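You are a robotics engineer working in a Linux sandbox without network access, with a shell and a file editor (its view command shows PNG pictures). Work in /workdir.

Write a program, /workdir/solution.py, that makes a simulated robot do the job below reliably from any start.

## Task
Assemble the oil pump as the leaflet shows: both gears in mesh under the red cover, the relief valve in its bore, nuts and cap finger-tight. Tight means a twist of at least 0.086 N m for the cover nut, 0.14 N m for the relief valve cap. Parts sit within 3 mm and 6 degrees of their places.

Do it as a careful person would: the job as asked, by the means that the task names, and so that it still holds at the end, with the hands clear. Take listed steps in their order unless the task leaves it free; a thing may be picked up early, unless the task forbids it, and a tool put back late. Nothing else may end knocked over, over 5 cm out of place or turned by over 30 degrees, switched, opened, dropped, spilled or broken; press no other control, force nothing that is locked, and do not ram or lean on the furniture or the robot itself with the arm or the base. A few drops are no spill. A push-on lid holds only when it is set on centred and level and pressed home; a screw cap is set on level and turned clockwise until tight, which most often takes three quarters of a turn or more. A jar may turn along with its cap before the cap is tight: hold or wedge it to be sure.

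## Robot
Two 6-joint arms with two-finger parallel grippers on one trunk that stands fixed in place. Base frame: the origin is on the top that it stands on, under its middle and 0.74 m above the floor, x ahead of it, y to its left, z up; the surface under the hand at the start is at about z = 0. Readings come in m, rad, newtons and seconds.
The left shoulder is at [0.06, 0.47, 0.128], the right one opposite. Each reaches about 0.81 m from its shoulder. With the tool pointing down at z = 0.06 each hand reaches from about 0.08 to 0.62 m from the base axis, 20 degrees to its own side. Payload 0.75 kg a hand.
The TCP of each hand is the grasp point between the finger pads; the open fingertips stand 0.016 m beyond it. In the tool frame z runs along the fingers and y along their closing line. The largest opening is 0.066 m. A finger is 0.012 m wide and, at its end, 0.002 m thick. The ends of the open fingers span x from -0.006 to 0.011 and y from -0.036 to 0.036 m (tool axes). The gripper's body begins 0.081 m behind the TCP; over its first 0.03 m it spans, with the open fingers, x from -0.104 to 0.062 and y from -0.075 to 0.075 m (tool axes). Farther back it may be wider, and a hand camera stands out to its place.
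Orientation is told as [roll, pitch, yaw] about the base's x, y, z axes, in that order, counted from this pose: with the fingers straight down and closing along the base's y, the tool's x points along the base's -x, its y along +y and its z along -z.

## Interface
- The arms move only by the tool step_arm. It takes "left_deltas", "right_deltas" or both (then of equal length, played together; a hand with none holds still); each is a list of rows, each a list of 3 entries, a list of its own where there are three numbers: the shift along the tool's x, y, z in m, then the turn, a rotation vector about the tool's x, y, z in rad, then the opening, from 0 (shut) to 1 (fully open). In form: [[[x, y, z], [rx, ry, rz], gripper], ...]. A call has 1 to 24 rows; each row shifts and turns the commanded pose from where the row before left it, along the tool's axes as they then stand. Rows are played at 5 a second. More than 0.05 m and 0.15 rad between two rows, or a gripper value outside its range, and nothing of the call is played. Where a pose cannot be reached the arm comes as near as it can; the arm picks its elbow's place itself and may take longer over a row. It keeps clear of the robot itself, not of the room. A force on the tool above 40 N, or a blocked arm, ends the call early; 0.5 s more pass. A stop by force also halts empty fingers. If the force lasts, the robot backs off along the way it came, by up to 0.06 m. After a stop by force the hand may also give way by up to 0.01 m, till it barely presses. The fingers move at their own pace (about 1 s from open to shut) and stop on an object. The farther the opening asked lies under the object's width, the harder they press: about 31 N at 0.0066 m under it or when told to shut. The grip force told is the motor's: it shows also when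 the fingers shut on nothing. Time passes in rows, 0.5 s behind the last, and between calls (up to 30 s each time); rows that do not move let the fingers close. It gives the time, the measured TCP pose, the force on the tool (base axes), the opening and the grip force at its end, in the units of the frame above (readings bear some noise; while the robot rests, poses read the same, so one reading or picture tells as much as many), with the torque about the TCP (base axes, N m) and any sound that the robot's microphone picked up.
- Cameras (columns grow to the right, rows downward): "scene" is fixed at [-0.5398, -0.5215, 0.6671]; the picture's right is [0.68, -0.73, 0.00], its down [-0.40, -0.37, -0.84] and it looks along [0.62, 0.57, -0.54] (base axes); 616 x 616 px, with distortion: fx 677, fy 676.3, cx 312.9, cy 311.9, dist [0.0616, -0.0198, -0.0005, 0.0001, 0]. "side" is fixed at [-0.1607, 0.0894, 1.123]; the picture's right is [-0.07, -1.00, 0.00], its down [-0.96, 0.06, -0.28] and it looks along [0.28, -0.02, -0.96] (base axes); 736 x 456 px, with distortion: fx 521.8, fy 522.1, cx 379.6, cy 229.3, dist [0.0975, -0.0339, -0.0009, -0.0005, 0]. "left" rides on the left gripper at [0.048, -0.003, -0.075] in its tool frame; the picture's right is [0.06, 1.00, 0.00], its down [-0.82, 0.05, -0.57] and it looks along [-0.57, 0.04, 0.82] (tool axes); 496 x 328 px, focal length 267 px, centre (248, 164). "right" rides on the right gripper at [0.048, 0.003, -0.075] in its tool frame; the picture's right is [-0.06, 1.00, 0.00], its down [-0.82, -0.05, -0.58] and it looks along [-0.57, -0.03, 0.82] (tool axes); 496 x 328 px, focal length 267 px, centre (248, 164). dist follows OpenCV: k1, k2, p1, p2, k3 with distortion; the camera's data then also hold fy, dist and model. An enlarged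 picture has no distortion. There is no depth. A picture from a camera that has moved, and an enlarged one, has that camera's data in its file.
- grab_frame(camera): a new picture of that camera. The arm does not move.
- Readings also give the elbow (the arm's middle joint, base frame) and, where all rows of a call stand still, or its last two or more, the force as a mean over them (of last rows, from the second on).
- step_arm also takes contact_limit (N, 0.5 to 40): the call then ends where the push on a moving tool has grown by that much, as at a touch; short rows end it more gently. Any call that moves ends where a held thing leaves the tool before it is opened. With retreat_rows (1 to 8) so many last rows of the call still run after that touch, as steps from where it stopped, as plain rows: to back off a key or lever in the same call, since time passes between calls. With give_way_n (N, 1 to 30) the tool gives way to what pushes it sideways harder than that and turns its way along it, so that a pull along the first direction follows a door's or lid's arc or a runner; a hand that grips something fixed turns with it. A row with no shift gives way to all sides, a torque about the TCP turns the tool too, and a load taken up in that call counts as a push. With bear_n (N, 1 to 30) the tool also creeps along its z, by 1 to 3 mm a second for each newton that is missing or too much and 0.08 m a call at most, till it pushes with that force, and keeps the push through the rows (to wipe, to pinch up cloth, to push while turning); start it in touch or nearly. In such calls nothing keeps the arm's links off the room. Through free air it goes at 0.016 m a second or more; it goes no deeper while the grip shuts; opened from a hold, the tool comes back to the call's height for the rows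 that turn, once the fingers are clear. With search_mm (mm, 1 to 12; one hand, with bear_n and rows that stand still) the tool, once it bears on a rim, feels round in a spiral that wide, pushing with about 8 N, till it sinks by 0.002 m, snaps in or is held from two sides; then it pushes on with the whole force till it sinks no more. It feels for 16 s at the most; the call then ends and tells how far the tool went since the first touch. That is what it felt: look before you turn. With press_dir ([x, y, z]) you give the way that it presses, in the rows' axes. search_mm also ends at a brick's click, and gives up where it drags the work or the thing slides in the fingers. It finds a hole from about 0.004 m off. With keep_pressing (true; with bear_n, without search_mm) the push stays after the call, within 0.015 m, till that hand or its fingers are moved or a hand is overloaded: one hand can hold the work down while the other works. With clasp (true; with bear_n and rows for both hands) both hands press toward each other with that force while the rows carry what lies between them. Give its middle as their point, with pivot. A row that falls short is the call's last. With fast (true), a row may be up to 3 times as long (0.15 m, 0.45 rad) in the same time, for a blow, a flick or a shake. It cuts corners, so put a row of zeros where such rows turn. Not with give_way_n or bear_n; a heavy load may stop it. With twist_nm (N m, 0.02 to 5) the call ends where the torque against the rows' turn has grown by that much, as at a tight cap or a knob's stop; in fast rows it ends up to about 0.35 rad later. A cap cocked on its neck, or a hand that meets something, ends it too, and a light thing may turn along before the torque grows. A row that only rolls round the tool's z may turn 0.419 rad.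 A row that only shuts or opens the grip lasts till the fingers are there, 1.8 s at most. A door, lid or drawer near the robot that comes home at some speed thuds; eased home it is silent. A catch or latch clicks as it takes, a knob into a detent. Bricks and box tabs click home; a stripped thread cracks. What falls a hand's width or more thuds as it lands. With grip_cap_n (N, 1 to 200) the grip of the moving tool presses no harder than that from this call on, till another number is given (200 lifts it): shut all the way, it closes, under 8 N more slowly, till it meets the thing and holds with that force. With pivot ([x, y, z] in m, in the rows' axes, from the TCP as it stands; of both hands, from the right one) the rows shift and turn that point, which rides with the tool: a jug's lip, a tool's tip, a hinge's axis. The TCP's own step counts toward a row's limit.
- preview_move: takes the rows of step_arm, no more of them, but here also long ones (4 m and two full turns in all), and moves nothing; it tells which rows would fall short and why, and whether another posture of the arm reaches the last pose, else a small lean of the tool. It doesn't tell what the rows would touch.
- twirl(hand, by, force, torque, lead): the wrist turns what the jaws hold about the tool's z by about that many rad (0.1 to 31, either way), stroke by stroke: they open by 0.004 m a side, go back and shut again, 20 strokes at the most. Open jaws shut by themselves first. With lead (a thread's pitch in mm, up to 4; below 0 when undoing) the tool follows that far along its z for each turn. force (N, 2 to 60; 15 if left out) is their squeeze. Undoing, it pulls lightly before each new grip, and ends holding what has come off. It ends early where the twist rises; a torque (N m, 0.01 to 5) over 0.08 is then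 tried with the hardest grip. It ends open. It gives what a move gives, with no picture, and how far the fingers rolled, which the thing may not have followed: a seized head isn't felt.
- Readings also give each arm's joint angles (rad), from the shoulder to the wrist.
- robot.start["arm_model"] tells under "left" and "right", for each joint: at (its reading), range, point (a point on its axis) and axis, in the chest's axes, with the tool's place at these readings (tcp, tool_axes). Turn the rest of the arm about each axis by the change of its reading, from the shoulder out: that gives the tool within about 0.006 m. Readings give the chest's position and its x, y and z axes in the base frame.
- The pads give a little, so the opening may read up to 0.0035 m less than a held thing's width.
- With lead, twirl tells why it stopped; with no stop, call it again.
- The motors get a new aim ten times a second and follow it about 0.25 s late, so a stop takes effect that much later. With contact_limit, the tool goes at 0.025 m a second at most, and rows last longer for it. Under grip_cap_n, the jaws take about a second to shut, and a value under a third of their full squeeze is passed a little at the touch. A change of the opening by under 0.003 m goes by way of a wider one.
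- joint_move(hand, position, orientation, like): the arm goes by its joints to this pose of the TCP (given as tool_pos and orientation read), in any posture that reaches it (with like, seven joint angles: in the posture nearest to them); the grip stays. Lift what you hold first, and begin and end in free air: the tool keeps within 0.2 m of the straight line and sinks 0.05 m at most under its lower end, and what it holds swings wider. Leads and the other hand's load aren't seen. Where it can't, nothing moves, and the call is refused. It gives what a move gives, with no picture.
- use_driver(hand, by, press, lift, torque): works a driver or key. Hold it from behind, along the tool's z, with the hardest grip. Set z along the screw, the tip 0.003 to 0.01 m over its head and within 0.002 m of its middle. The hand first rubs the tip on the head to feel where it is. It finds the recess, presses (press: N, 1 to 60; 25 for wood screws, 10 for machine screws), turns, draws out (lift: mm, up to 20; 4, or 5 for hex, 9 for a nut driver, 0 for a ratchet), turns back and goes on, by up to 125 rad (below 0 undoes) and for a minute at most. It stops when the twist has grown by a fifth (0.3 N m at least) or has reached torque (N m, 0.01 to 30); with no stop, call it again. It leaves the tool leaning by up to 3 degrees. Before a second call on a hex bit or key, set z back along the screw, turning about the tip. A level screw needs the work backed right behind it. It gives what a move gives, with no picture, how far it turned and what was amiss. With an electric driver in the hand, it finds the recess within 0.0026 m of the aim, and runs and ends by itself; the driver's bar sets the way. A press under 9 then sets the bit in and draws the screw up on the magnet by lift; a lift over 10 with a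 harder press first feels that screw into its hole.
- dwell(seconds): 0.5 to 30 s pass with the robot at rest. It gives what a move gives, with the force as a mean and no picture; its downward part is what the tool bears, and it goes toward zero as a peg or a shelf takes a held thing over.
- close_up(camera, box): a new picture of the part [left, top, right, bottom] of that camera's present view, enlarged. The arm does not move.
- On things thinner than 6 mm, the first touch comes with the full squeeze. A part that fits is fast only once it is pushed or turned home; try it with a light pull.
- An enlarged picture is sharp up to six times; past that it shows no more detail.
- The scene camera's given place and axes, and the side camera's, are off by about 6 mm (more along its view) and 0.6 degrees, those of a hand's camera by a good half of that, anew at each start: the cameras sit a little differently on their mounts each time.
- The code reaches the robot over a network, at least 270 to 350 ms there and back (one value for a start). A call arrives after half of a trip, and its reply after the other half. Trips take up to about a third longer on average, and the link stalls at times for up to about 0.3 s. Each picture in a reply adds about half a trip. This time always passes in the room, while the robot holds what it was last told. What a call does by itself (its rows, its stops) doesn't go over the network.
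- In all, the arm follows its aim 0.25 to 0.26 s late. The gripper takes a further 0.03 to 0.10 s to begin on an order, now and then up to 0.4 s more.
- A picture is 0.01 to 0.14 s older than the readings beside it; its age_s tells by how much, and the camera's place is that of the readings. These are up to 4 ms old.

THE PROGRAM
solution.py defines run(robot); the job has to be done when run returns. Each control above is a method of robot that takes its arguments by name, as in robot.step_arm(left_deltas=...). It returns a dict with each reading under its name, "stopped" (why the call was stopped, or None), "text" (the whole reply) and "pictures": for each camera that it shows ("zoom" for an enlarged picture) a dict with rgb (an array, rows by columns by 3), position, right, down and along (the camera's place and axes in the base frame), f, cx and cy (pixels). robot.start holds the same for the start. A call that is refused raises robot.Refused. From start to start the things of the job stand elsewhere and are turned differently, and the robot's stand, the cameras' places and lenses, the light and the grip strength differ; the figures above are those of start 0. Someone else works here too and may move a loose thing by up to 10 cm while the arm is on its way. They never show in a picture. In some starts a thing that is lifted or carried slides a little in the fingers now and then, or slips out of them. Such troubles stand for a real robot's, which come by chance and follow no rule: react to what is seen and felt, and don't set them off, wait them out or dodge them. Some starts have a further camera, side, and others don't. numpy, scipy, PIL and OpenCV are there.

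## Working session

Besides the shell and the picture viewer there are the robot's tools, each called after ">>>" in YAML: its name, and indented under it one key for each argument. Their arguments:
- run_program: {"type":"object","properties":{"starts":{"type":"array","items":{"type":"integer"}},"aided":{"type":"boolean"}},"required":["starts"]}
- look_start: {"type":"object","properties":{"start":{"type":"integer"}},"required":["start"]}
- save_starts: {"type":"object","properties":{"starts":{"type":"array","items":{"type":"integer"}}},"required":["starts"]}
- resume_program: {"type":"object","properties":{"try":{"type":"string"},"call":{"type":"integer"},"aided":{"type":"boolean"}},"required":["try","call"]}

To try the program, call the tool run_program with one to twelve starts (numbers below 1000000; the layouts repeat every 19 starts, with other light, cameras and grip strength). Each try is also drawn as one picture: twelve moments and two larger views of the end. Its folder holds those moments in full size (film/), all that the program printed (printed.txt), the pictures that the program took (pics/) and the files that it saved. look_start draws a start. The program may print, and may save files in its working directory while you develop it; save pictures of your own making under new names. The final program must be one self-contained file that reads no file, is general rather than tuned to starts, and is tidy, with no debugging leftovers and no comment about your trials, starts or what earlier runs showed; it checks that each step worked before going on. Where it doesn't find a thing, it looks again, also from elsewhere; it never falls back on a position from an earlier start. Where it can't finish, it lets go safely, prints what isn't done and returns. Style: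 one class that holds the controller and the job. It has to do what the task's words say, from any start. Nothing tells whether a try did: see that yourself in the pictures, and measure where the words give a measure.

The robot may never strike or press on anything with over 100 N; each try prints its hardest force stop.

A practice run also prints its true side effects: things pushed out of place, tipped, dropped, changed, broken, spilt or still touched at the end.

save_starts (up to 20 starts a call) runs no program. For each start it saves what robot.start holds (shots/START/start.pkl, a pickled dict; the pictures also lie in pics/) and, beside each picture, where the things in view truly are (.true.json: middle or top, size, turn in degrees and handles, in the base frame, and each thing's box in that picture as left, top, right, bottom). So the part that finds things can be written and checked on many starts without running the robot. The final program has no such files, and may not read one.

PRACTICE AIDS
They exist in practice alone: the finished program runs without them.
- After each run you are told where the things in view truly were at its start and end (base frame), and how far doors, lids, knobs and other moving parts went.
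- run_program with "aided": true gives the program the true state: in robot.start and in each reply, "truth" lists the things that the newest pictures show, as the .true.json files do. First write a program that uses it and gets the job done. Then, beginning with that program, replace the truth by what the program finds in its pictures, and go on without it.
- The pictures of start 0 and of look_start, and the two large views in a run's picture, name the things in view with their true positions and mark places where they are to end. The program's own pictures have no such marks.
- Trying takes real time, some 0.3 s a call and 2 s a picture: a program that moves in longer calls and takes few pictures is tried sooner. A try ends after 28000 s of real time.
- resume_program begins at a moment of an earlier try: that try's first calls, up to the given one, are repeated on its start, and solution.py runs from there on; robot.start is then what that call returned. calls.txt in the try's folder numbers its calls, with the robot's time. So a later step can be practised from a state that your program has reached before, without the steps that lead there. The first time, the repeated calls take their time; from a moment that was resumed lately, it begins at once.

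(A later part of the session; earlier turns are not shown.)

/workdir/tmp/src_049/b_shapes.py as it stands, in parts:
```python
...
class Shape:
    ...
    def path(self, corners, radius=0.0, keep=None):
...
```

>>> run_program:
  starts: [611009,618936,626848,634773,642680,650607,658514,666439,674364,682284]
  aided: false

```text
start 611009: the program ran to its end; ended at 1222 s after 718 calls; force stops 0; side effects: none; picture: runs/055_start611009/film.png
truly, at the start (base frame, m): oil pump body middle [0.124, 0.108, 0.039], turned -84.0 degrees; drive gear middle [0.103, -0.03, 0.035], turned -17.0 degrees; idler gear middle [0.249, 0.239, 0.025], turned 165.0 degrees; pump cover middle [0.046, 0.316, 0.013], turned -1.0 degrees; relief plunger middle [0.32, -0.282, 0.018], turned -134.0 degrees; relief spring middle [0.297, 0.083, 0.014], turned 173.0 degrees; cover nut middle [0.142, -0.159, 0.006], turned -72.0 degrees; cover nut middle [0.183, -0.017, 0.006], turned 153.0 degrees; relief valve cap middle [0.233, -0.088, 0.017], turned -20.0 degrees; leaflet middle [0.432, 0.009, 0.133], turned -93.0 degrees; duct tape middle [0.5, -0.35, 0.024], turned -78.0 degrees
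truly, at the end (base frame, m): oil pump body middle [0.123, 0.113, 0.039], turned -86.0 degrees; drive gear middle [0.111, 0.13, 0.047], turned -87.0 degrees; idler gear middle [0.113, 0.095, 0.037], turned -67.0 degrees; pump cover middle [0.112, 0.112, 0.061], turned -86.0 degrees; relief plunger middle [0.162, 0.116, 0.052], turned -170.0 degrees; relief spring middle [0.163, 0.115, 0.062], turned -168.0 degrees; cover nut middle [0.109, 0.161, 0.067], turned -161.0 degrees; cover nut middle [0.115, 0.063, 0.067], turned -88.0 degrees; relief valve cap middle [0.162, 0.115, 0.065], turned 113.0 degrees; duct tape middle [0.5, -0.35, 0.024], turned -78.0 degrees
The oil pump is assembled.

start 618936: the program ran to its end; ended at 1024 s after 604 calls; force stops 0; side effects: none; picture: runs/055_start618936/film.png
truly, at the start (base frame, m): oil pump body middle [0.203, -0.097, 0.039], turned -161.0 degrees; drive gear middle [0.279, 0.298, 0.035], turned 143.0 degrees; idler gear middle [0.203, 0.023, 0.025], turned 164.0 degrees; pump cover middle [0.04, 0.247, 0.013], turned 92.0 degrees; relief plunger middle [0.107, 0.082, 0.018], turned -33.0 degrees; relief spring middle [0.174, -0.326, 0.014], turned 67.0 degrees; cover nut middle [0.172, -0.228, 0.006], turned 131.0 degrees; cover nut middle [0.096, -0.2, 0.006], turned 173.0 degrees; relief valve cap middle [0.016, -0.151, 0.017], turned 121.0 degrees; duct tape middle [0.5, -0.45, 0.024], turned -78.0 degrees; leaflet middle [0.444, -0.047, 0.133], turned -104.0 degrees
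truly, at the end (base frame, m): oil pump body middle [0.199, -0.104, 0.039], turned -165.0 degrees; drive gear middle [0.213, -0.089, 0.047], turned -45.0 degrees; idler gear middle [0.179, -0.098, 0.037], turned -51.0 degrees; pump cover middle [0.195, -0.094, 0.061], turned -165.0 degrees; relief plunger middle [0.209, -0.141, 0.052], turned -35.0 degrees; relief spring middle [0.208, -0.141, 0.062], turned 118.0 degrees; cover nut middle [0.243, -0.08, 0.067], turned -92.0 degrees; cover nut middle [0.148, -0.105, 0.067], turned 115.0 degrees; relief valve cap middle [0.208, -0.141, 0.065], turned 139.0 degrees; duct tape middle [0.5, -0.45, 0.024], turned -78.0 degrees; leaflet middle [0.444, -0.047, 0.133], turned -104.0 degrees
The oil pump is assembled.

start 626848: the program ran to its end; ended at 929 s after 563 calls; force stops 0; side effects: none; picture: runs/055_start626848/film.png
truly, at the start (base frame, m): oil pump body middle [0.149, -0.045, 0.039], turned 102.0 degrees; drive gear middle [0.022, 0.153, 0.035], turned -53.0 degrees; idler gear middle [0.085, 0.231, 0.025], turned 46.0 degrees; pump cover middle [0.136, 0.121, 0.013], turned -46.0 degrees; relief plunger middle [0.048, -0.053, 0.018], turned 72.0 degrees; relief spring middle [0.148, -0.169, 0.014], turned 110.0 degrees; cover nut middle [0.16, -0.221, 0.006], turned 169.0 degrees; cover nut middle [0.317, -0.23, 0.006], turned -13.0 degrees; relief valve cap middle [0.047, -0.245, 0.017], turned 1.0 degrees; duct tape middle [0.5, -0.45, 0.024], turned -78.0 degrees; leaflet middle [0.423, 0.072, 0.133], turned -98.0 degrees
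truly, at the end (base frame, m): oil pump body middle [0.147, -0.05, 0.039], turned 102.0 degrees; drive gear middle [0.162, -0.065, 0.047], turned 87.0 degrees; idler gear middle [0.154, -0.031, 0.037], turned 64.0 degrees; pump cover middle [0.158, -0.048, 0.061], turned 103.0 degrees; relief plunger middle [0.109, -0.058, 0.052], turned 131.0 degrees; cover nut middle [0.168, -0.096, 0.068], turned -102.0 degrees; cover nut middle [0.148, 0.0, 0.067], turned 178.0 degrees; relief valve cap middle [0.109, -0.058, 0.065], turned -101.0 degrees; duct tape middle [0.5, -0.45, 0.024], turned -78.0 degrees; leaflet middle [0.423, 0.072, 0.133], turned -98.0 degrees
The oil pump is assembled.

start 634773: the program ran to its end; ended at 1061 s after 594 calls; force stops 0; side effects: none; picture: runs/055_start634773/film.png
truly, at the start (base frame, m): oil pump body middle [0.203, -0.011, 0.039], turned 114.0 degrees; drive gear middle [0.118, -0.195, 0.035], turned -60.0 degrees; idler gear middle [0.182, 0.279, 0.025], turned -38.0 degrees; pump cover middle [0.092, 0.167, 0.013], turned -32.0 degrees; relief plunger middle [0.318, -0.403, 0.018], turned -127.0 degrees; relief spring middle [0.215, -0.137, 0.014], turned 153.0 degrees; cover nut middle [0.05, -0.103, 0.006], turned 62.0 degrees; cover nut middle [0.067, -0.255, 0.006], turned -72.0 degrees; relief valve cap middle [0.274, -0.124, 0.017], turned -3.0 degrees; leaflet middle [0.44, -0.085, 0.133], turned -92.0 degrees; duct tape middle [0.5, -0.45, 0.024], turned -78.0 degrees
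truly, at the end (base frame, m): oil pump body middle [0.201, -0.011, 0.039], turned 112.0 degrees; drive gear middle [0.218, -0.023, 0.047], turned -70.0 degrees; idler gear middle [0.204, 0.009, 0.037], turned 26.0 degrees; pump cover middle [0.211, -0.007, 0.061], turned 112.0 degrees; relief plunger middle [0.165, -0.026, 0.052], turned -108.0 degrees; relief spring middle [0.165, -0.025, 0.062], turned 142.0 degrees; cover nut middle [0.192, 0.039, 0.067], turned 37.0 degrees; cover nut middle [0.23, -0.052, 0.067], turned -112.0 degrees; relief valve cap middle [0.165, -0.026, 0.065], turned -152.0 degrees; duct tape middle [0.5, -0.45, 0.024], turned -78.0 degrees; leaflet middle [0.44, -0.085, 0.133], turned -92.0 degrees
The oil pump is assembled.

start 642680: the program ran to its end; ended at 982 s after 556 calls; force stops 0; side effects: none; picture: runs/055_start642680/film.png
truly, at the start (base frame, m): oil pump body middle [0.181, 0.042, 0.039], turned -132.0 degrees; drive gear middle [0.188, 0.178, 0.035], turned -6.0 degrees; idler gear middle [0.003, 0.226, 0.025], turned 106.0 degrees; pump cover middle [0.101, 0.254, 0.013], turned 74.0 degrees; relief plunger middle [0.118, -0.206, 0.018], turned 131.0 degrees; relief spring middle [0.033, -0.115, 0.014], turned 91.0 degrees; cover nut middle [0.225, -0.075, 0.006], turned 115.0 degrees; cover nut middle [0.068, -0.33, 0.006], turned 70.0 degrees; relief valve cap middle [0.126, -0.101, 0.017], turned 77.0 degrees; leaflet middle [0.436, 0.095, 0.133], turned -89.0 degrees; duct tape middle [0.5, -0.35, 0.024], turned -78.0 degrees
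truly, at the end (base frame, m): oil pump body middle [0.18, 0.048, 0.039], turned -131.0 degrees; drive gear middle [0.183, 0.068, 0.047], turned -27.0 degrees; idler gear middle [0.16, 0.042, 0.037], turned -109.0 degrees; pump cover middle [0.172, 0.055, 0.061], turned -131.0 degrees; relief plunger middle [0.209, 0.023, 0.052], turned -165.0 degrees; relief spring middle [0.209, 0.023, 0.062], turned -66.0 degrees; cover nut middle [0.139, 0.019, 0.067], turned 89.0 degrees; cover nut middle [0.203, 0.093, 0.067], turned -150.0 degrees; relief valve cap middle [0.209, 0.023, 0.065], turned 126.0 degrees; duct tape middle [0.5, -0.35, 0.024], turned -78.0 degrees; leaflet middle [0.436, 0.095, 0.133], turned -89.0 degrees
The oil pump is assembled.

start 650607: the program ran to its end; ended at 1357 s after 722 calls; force stops 0; side effects: none; picture: runs/055_start650607/film.png
truly, at the start (base frame, m): oil pump body middle [0.052, -0.165, 0.039], turned 16.0 degrees; drive gear middle [0.25, 0.159, 0.035], turned -86.0 degrees; idler gear middle [0.14, 0.105, 0.025], turned -156.0 degrees; pump cover middle [0.139, 0.334, 0.013], turned 96.0 degrees; relief plunger middle [0.163, -0.27, 0.018], turned -125.0 degrees; relief spring middle [0.026, -0.307, 0.014], turned -66.0 degrees; cover nut middle [0.217, -0.024, 0.006], turned 146.0 degrees; cover nut middle [0.228, -0.092, 0.006], turned -35.0 degrees; relief valve cap middle [0.158, -0.051, 0.017], turned -8.0 degrees; duct tape middle [0.5, -0.35, 0.024], turned -78.0 degrees; leaflet middle [0.438, -0.025, 0.133], turned -95.0 degrees
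truly, at the end (base frame, m): oil pump body middle [0.052, -0.172, 0.039], turned 17.0 degrees; drive gear middle [0.038, -0.188, 0.047], turned -55.0 degrees; idler gear middle [0.072, -0.178, 0.037], turned 106.0 degrees; pump cover middle [0.056, -0.182, 0.061], turned 16.0 degrees; relief plunger middle [0.041, -0.135, 0.052], turned 124.0 degrees; relief spring middle [0.041, -0.134, 0.062], turned 135.0 degrees; cover nut middle [0.102, -0.169, 0.067], turned -146.0 degrees; cover nut middle [0.008, -0.197, 0.067], turned 128.0 degrees; relief valve cap middle [0.041, -0.135, 0.065], turned -96.0 degrees; duct tape middle [0.5, -0.35, 0.024], turned -78.0 degrees
The oil pump is assembled.

start 658514: the program ran to its end; ended at 1017 s after 606 calls; force stops 0; side effects: none; picture: runs/055_start658514/film.png
truly, at the start (base frame, m): oil pump body middle [0.193, 0.005, 0.039], turned 12.0 degrees; drive gear middle [0.279, 0.379, 0.035], turned -128.0 degrees; idler gear middle [0.101, 0.198, 0.025], turned -76.0 degrees; pump cover middle [0.101, 0.289, 0.013], turned 7.0 degrees; relief plunger middle [0.258, 0.131, 0.018], turned -104.0 degrees; relief spring middle [0.041, -0.094, 0.014], turned 72.0 degrees; cover nut middle [-0.003, -0.216, 0.006], turned -84.0 degrees; cover nut middle [0.099, -0.126, 0.006], turned 53.0 degrees; relief valve cap middle [0.275, -0.154, 0.017], turned -123.0 degrees; leaflet middle [0.455, 0.107, 0.133], turned -91.0 degrees; duct tape middle [0.5, -0.35, 0.024], turned -78.0 degrees
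truly, at the end (base frame, m): oil pump body middle [0.19, 0.004, 0.039], turned 15.0 degrees; drive gear middle [0.176, -0.012, 0.047], turned -106.0 degrees; idler gear middle [0.209, -0.003, 0.037], turned -135.0 degrees; pump cover middle [0.192, -0.008, 0.061], turned 15.0 degrees; relief plunger middle [0.18, 0.041, 0.052], turned -119.0 degrees; relief spring middle [0.181, 0.041, 0.062], turned 76.0 degrees; cover nut middle [0.24, 0.005, 0.067], turned -34.0 degrees; cover nut middle [0.145, -0.02, 0.067], turned -41.0 degrees; relief valve cap middle [0.18, 0.041, 0.065], turned 125.0 degrees; duct tape middle [0.5, -0.35, 0.024], turned -78.0 degrees; leaflet middle [0.455, 0.107, 0.133], turned -91.0 degrees
The oil pump is assembled.

start 666439: the program ran to its end; ended at 991 s after 590 calls; force stops 0; side effects: none; picture: runs/055_start666439/film.png
truly, at the start (base frame, m): oil pump body middle [0.144, -0.109, 0.039], turned -71.0 degrees; drive gear middle [0.149, 0.016, 0.035], turned 153.0 degrees; idler gear middle [0.252, 0.035, 0.025], turned 119.0 degrees; pump cover middle [0.013, 0.268, 0.013], turned -47.0 degrees; relief plunger middle [0.249, -0.228, 0.018], turned 92.0 degrees; relief spring middle [0.047, -0.32, 0.014], turned 60.0 degrees; cover nut middle [0.17, -0.35, 0.006], turned -70.0 degrees; cover nut middle [0.021, -0.124, 0.006], turned -176.0 degrees; relief valve cap middle [0.153, -0.276, 0.017], turned 54.0 degrees; duct tape middle [0.5, -0.45, 0.024], turned -78.0 degrees
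truly, at the end (base frame, m): oil pump body middle [0.143, -0.115, 0.039], turned -72.0 degrees; drive gear middle [0.127, -0.102, 0.047], turned 33.0 degrees; idler gear middle [0.138, -0.135, 0.037], turned 21.0 degrees; pump cover middle [0.132, -0.119, 0.061], turned -72.0 degrees; relief plunger middle [0.18, -0.102, 0.052], turned -177.0 degrees; relief spring middle [0.18, -0.102, 0.062], turned 96.0 degrees; cover nut middle [0.147, -0.165, 0.067], turned -60.0 degrees; cover nut middle [0.117, -0.072, 0.067], turned 32.0 degrees; relief valve cap middle [0.18, -0.103, 0.065], turned 169.0 degrees; duct tape middle [0.5, -0.45, 0.024], turned -78.0 degrees
The oil pump is assembled.

start 674364: the program ran to its end; ended at 946 s after 554 calls; force stops 0; side effects: none; picture: runs/055_start674364/film.png
truly, at the start (base frame, m): oil pump body middle [0.147, -0.063, 0.039], turned 174.0 degrees; drive gear middle [0.028, -0.13, 0.035], turned -3.0 degrees; idler gear middle [0.22, -0.378, 0.025], turned 162.0 degrees; pump cover middle [0.217, -0.2, 0.013], turned 15.0 degrees; relief plunger middle [0.289, 0.049, 0.018], turned 157.0 degrees; relief spring middle [0.019, 0.075, 0.014], turned 88.0 degrees; cover nut middle [0.115, 0.102, 0.006], turned -16.0 degrees; cover nut middle [0.174, 0.275, 0.006], turned -115.0 degrees; relief valve cap middle [0.168, 0.148, 0.017], turned 9.0 degrees
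truly, at the end (base frame, m): oil pump body middle [0.147, -0.071, 0.039], turned 175.0 degrees; drive gear middle [0.165, -0.061, 0.047], turned 69.0 degrees; idler gear middle [0.13, -0.058, 0.037], turned 155.0 degrees; pump cover middle [0.148, -0.059, 0.061], turned 174.0 degrees; relief plunger middle [0.142, -0.109, 0.052], turned -80.0 degrees; relief spring middle [0.142, -0.109, 0.062], turned 85.0 degrees; cover nut middle [0.099, -0.055, 0.067], turned 11.0 degrees; cover nut middle [0.196, -0.064, 0.067], turned 117.0 degrees; relief valve cap middle [0.143, -0.109, 0.065], turned 141.0 degrees; door lever middle [0.511, -0.672, 0.281], turned to -0.0 degrees (shut 0.0, open 40.0)
truly, parts that move: door lever turns from 0 (shut) to 40 (open) degrees: -0 at the start, -0 to -0 on the way, -0 at the end
The oil pump is assembled.

start 682284: the program ran to its end; ended at 946 s after 546 calls; force stops 0; side effects: none; picture: runs/055_start682284/film.png
truly, at the start (base frame, m): oil pump body middle [0.224, -0.1, 0.039], turned 79.0 degrees; drive gear middle [0.074, -0.065, 0.035], turned 68.0 degrees; idler gear middle [0.267, 0.253, 0.025], turned -91.0 degrees; pump cover middle [0.032, 0.268, 0.013], turned -39.0 degrees; relief plunger middle [0.105, -0.329, 0.018], turned 62.0 degrees; relief spring middle [0.214, -0.339, 0.014], turned -39.0 degrees; cover nut middle [0.265, -0.236, 0.006], turned 64.0 degrees; cover nut middle [0.004, -0.285, 0.006], turned 52.0 degrees; relief valve cap middle [0.111, -0.194, 0.017], turned -174.0 degrees; duct tape middle [0.5, -0.45, 0.024], turned -78.0 degrees; leaflet middle [0.431, -0.05, 0.133], turned -94.0 degrees
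truly, at the end (base frame, m): oil pump body middle [0.222, -0.102, 0.039], turned 77.0 degrees; drive gear middle [0.229, -0.121, 0.047], turned 167.0 degrees; idler gear middle [0.237, -0.087, 0.037], turned -139.0 degrees; pump cover middle [0.233, -0.104, 0.061], turned 78.0 degrees; relief plunger middle [0.184, -0.093, 0.052], turned 5.0 degrees; relief spring middle [0.184, -0.092, 0.062], turned -68.0 degrees; cover nut middle [0.222, -0.152, 0.067], turned -90.0 degrees; cover nut middle [0.244, -0.056, 0.067], turned -164.0 degrees; relief valve cap middle [0.184, -0.093, 0.065], turned 107.0 degrees; duct tape middle [0.5, -0.45, 0.024], turned -78.0 degrees; leaflet middle [0.431, -0.05, 0.133], turned -94.0 degrees
The oil pump is assembled.
```

```bash
cd /workdir; cmp solution.py tmp/cand_055.py && echo same; ls -d runs/055_*; for d in runs/055_*; do echo "== $d: $(wc -l < $d/calls.txt) calls; $(ls $d/pics | grep -c png) pics"; cat $d/printed.txt | head -20; grep -i -c -E "thud|left the|slip|slid" $d/calls.txt; done; head -30 runs/055_start611009/calls.txt
```

```text
same
runs/055_start611009
runs/055_start618936
runs/055_start626848
runs/055_start634773
runs/055_start642680
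runs/055_start650607
runs/055_start658514
runs/055_start666439
runs/055_start674364
runs/055_start682284
== runs/055_start611009: 718 calls; 220 pics
The oil pump is assembled.
0
== runs/055_start618936: 604 calls; 175 pics
The oil pump is assembled.
0
== runs/055_start626848: 563 calls; 149 pics
The oil pump is assembled.
0
== runs/055_start634773: 594 calls; 168 pics
The oil pump is assembled.
0
== runs/055_start642680: 556 calls; 152 pics
The oil pump is assembled.
0
== runs/055_start650607: 722 calls; 201 pics
The oil pump is assembled.
0
== runs/055_start658514: 606 calls; 146 pics
The oil pump is assembled.
0
== runs/055_start666439: 590 calls; 171 pics
The oil pump is assembled.
0
== runs/055_start674364: 554 calls; 154 pics
The oil pump is assembled.
0
== runs/055_start682284: 546 calls; 148 pics
The oil pump is assembled.
0
1 0.2 s close_up
2 1.7 s joint_move
3 6.7 s step_arm
4 7.8 s joint_move
5 13.1 s step_arm
6 13.5 s close_up
7 14.0 s close_up
8 15.4 s close_up
9 16.3 s close_up
10 17.5 s close_up
11 18.9 s close_up
12 20.4 s close_up
13 21.4 s close_up
14 23.4 s close_up
15 25.9 s close_up
16 30.5 s close_up
17 35.2 s close_up
18 39.1 s close_up
19 43.6 s close_up
20 47.4 s close_up
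21 49.5 s close_up
22 56.2 s step_arm
23 56.5 s close_up
24 57.3 s close_up
25 58.2 s close_up
26 59.0 s close_up
27 62.9 s step_arm
28 63.2 s close_up
29 63.9 s close_up
30 64.6 s close_up
```

```bash
cd /workdir; cat > tmp/mont055.py <<'E'
import sys,glob,os,json
from PIL import Image, ImageDraw
for s in sys.argv[1:]:
    fs=sorted(glob.glob(f'runs/055_start{s}/pics/*.png'), key=lambda p:int(os.path.basename(p).split('_')[0]))
    W,H,C=128,100,16
    R=(len(fs)+C-1)//C
    M=Image.new('RGB',(W*C,H*R))
    d=ImageDraw.Draw(M)
    for i,f in enumerate(fs):
        im=Image.open(f).convert('RGB'); im.thumbnail((W,H))
        M.paste(im,((i%C)*W,(i//C)*H)); d.text(((i%C)*W+2,(i//C)*H+1),os.path.basename(f)[:3],fill=(255,255,0))
    M.save(f'tmp/m055_{s}.png')
E
python3 tmp/mont055.py 611009 650607; ls runs/055_start611009 runs/055_start611009/film
```

```text
runs/055_start611009:
calls.txt
film
film.png
pics
printed.txt
solution.py

runs/055_start611009/film:
00_0s.png
01_44s.png
02_93s.png
03_138s.png
04_200s.png
05_281s.png
06_440s.png
07_613s.png
08_755s.png
09_888s.png
10_1092s.png
11_1222s.png
```

View /workdir/tmp/m055_611009.png

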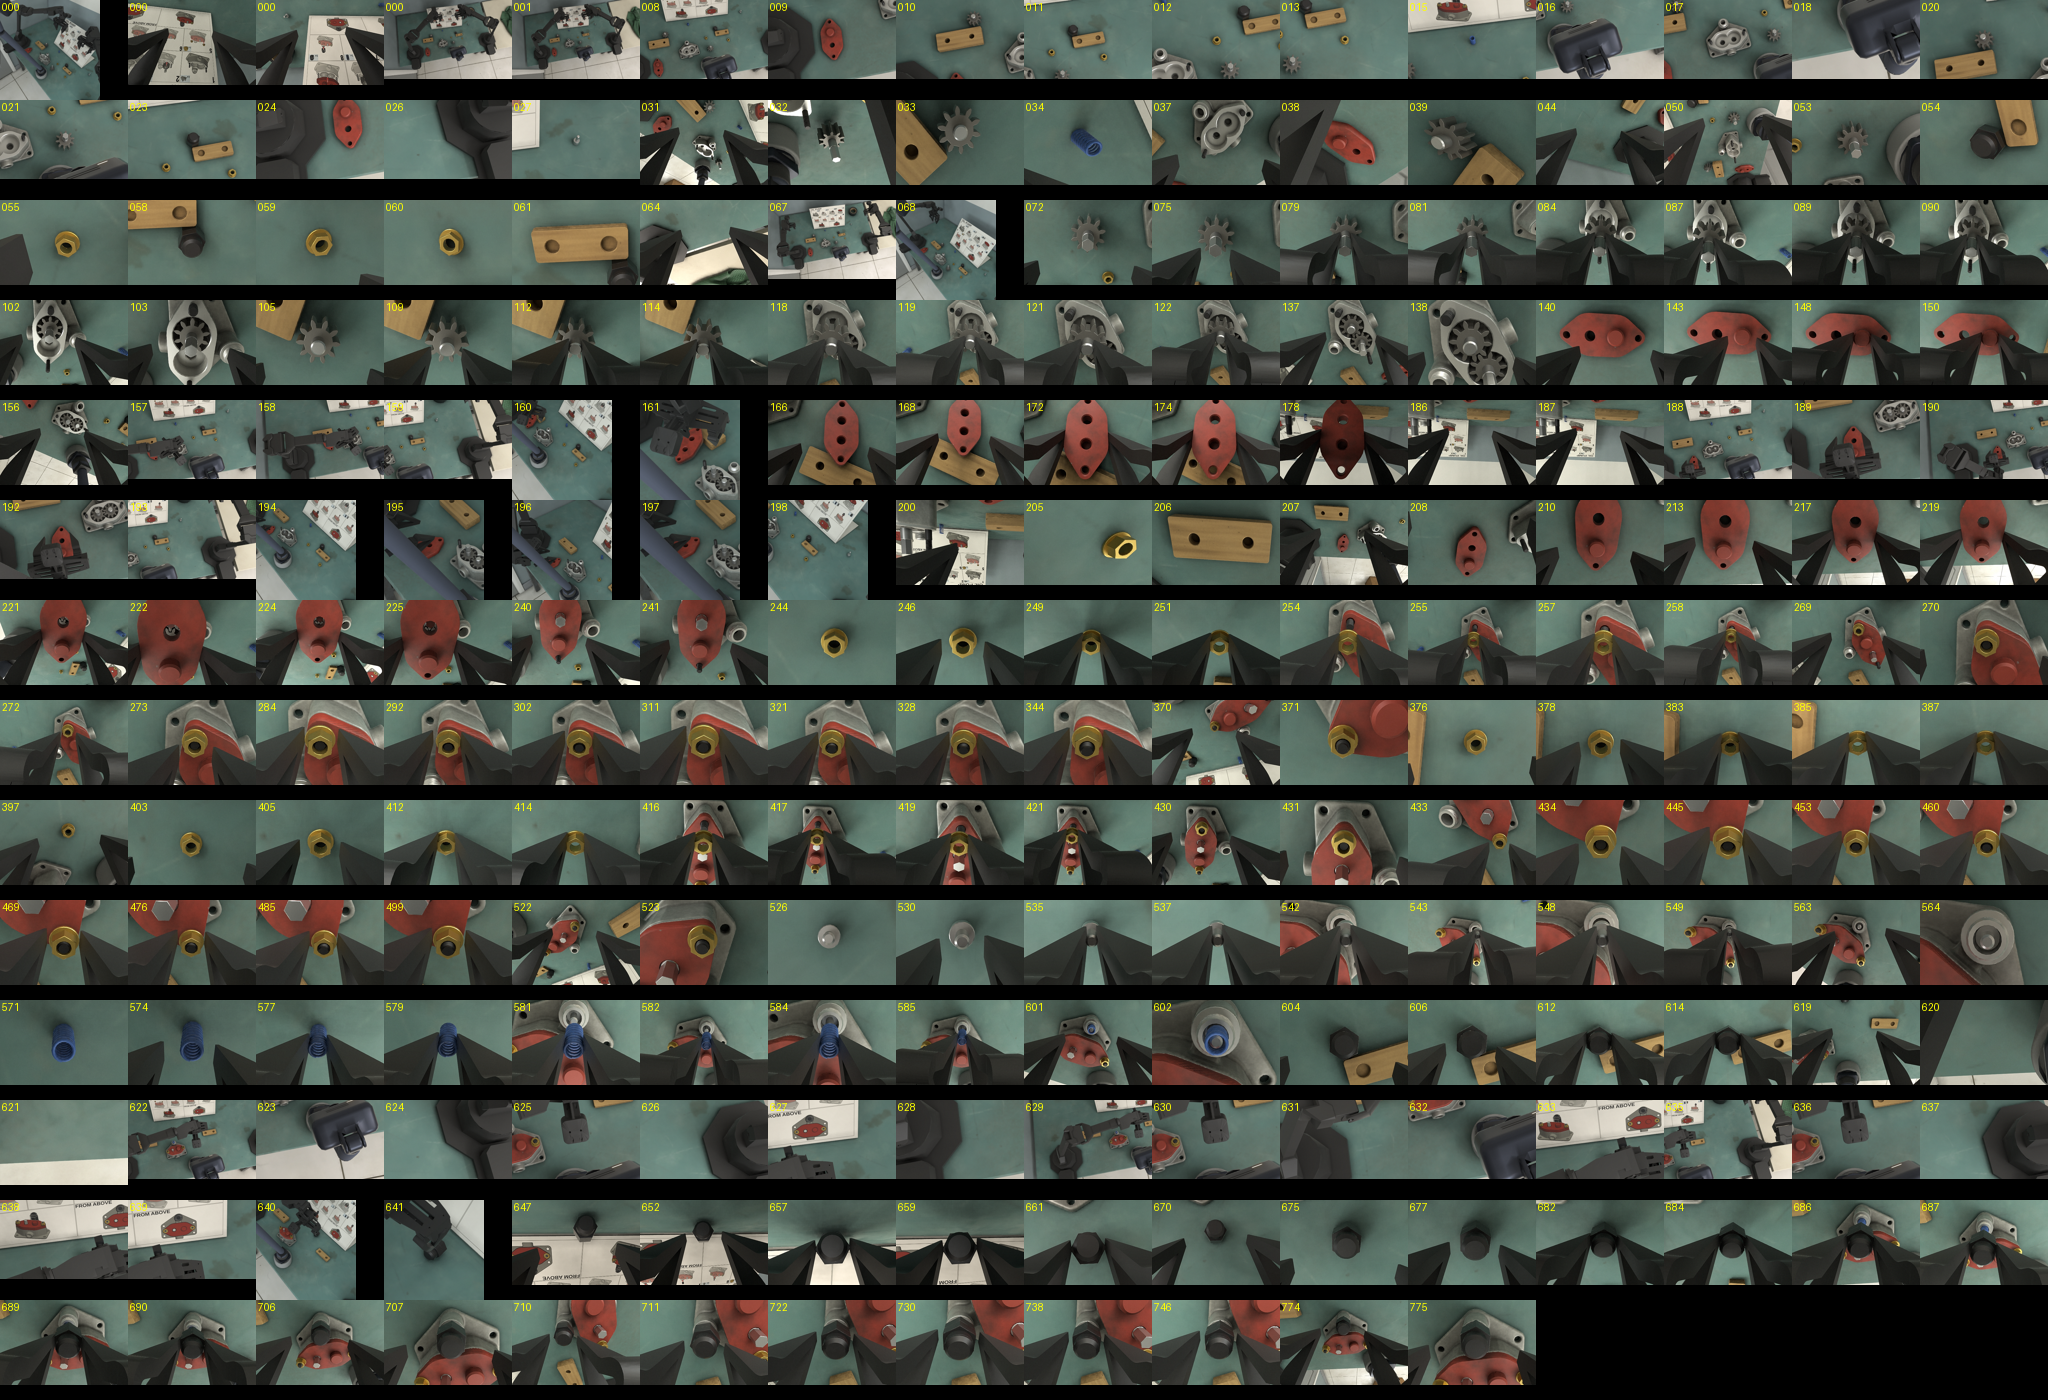

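View /workdir/tmp/m055_650607.png

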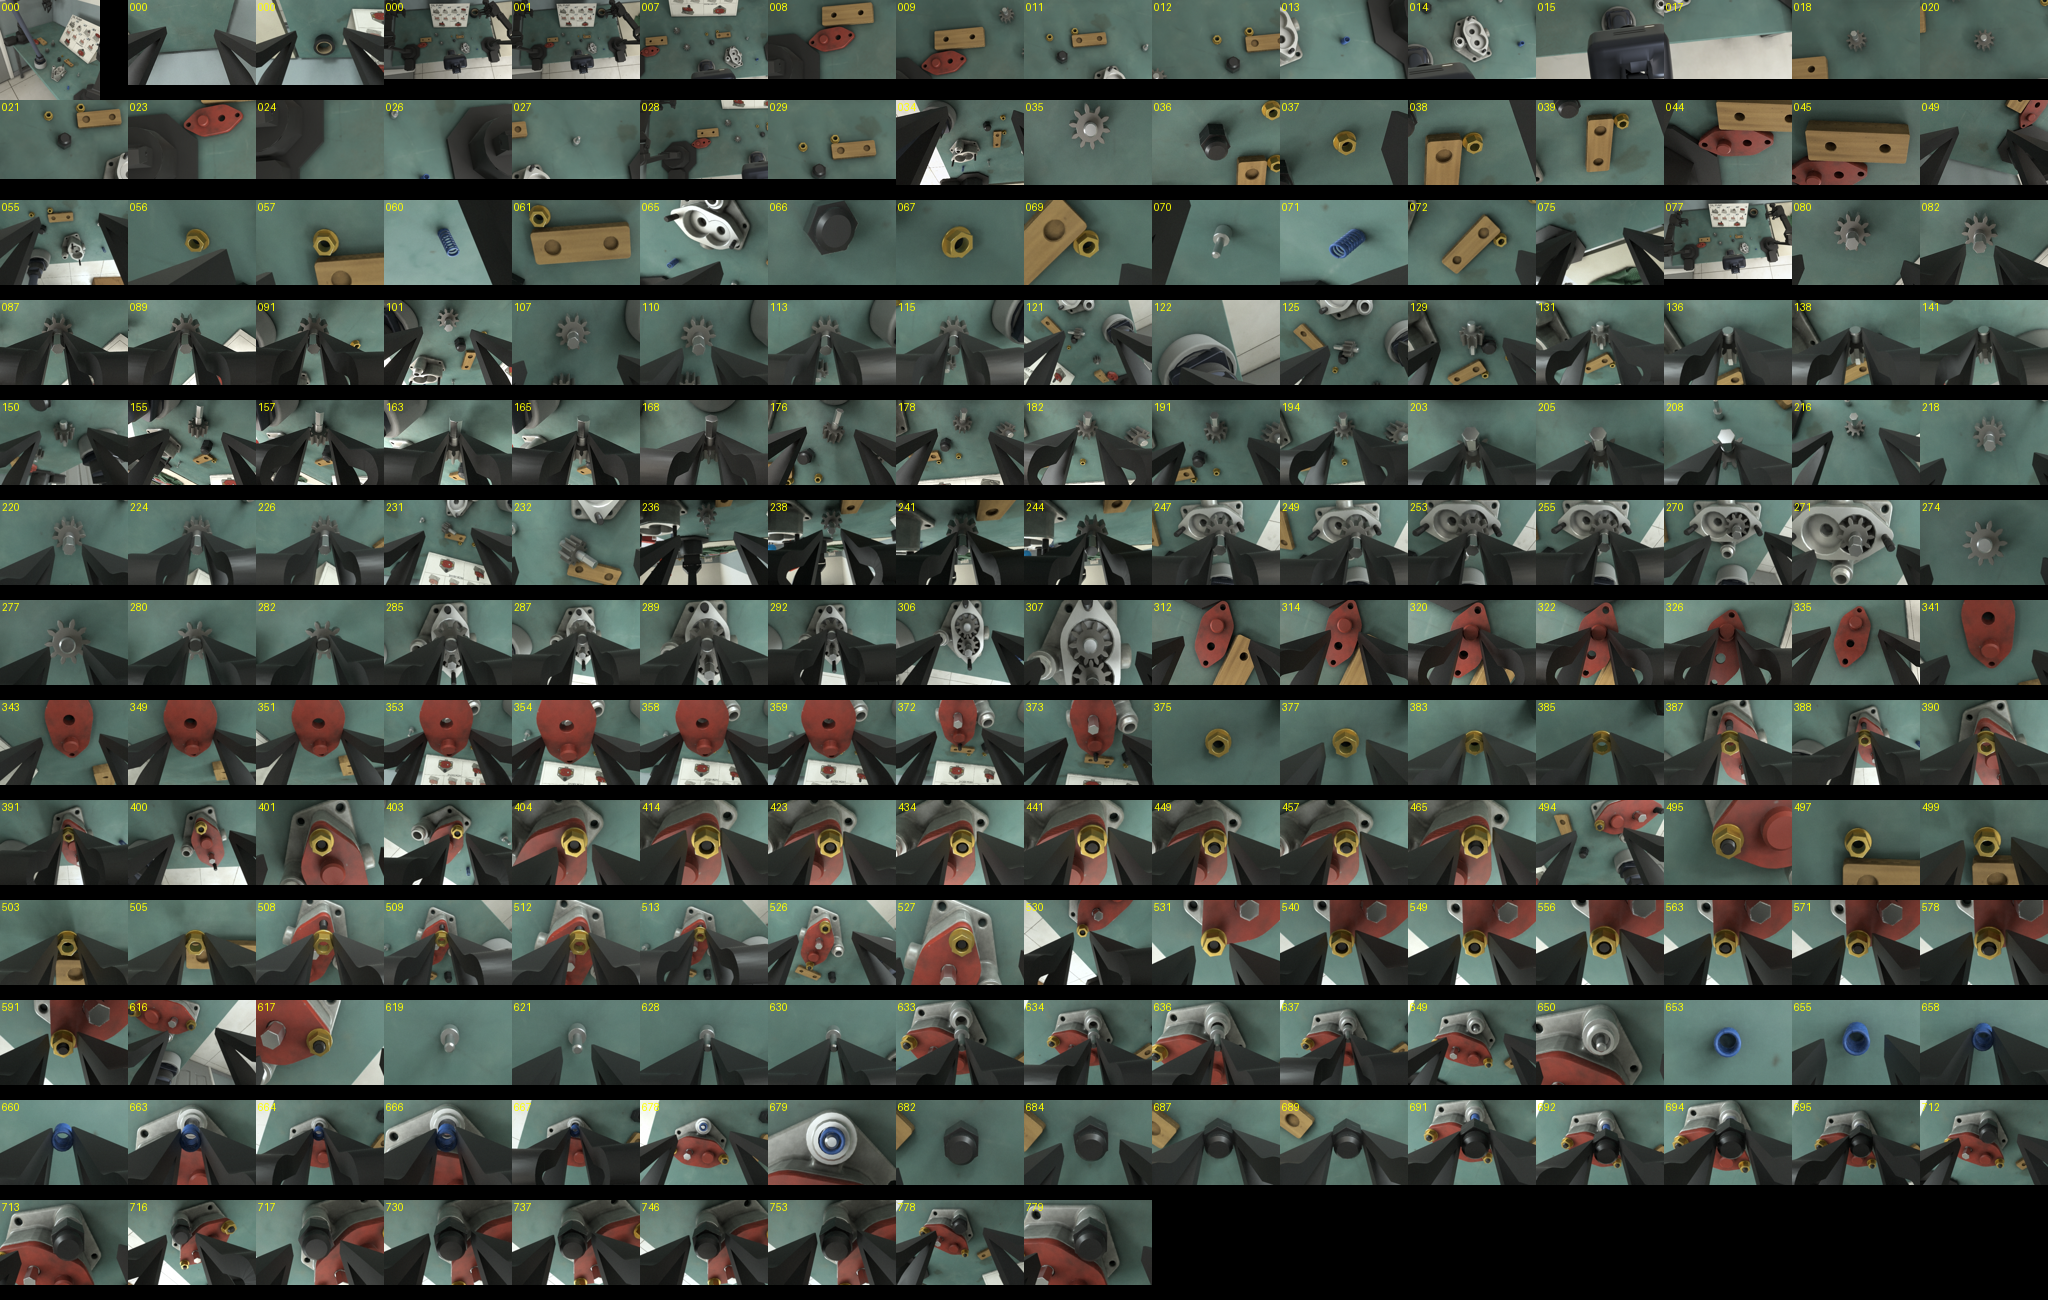

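```bash
cd /workdir; python3 tmp/mont055.py 618936 626848 634773 642680 658514 666439 674364 682284
```

```text
(no output)
```

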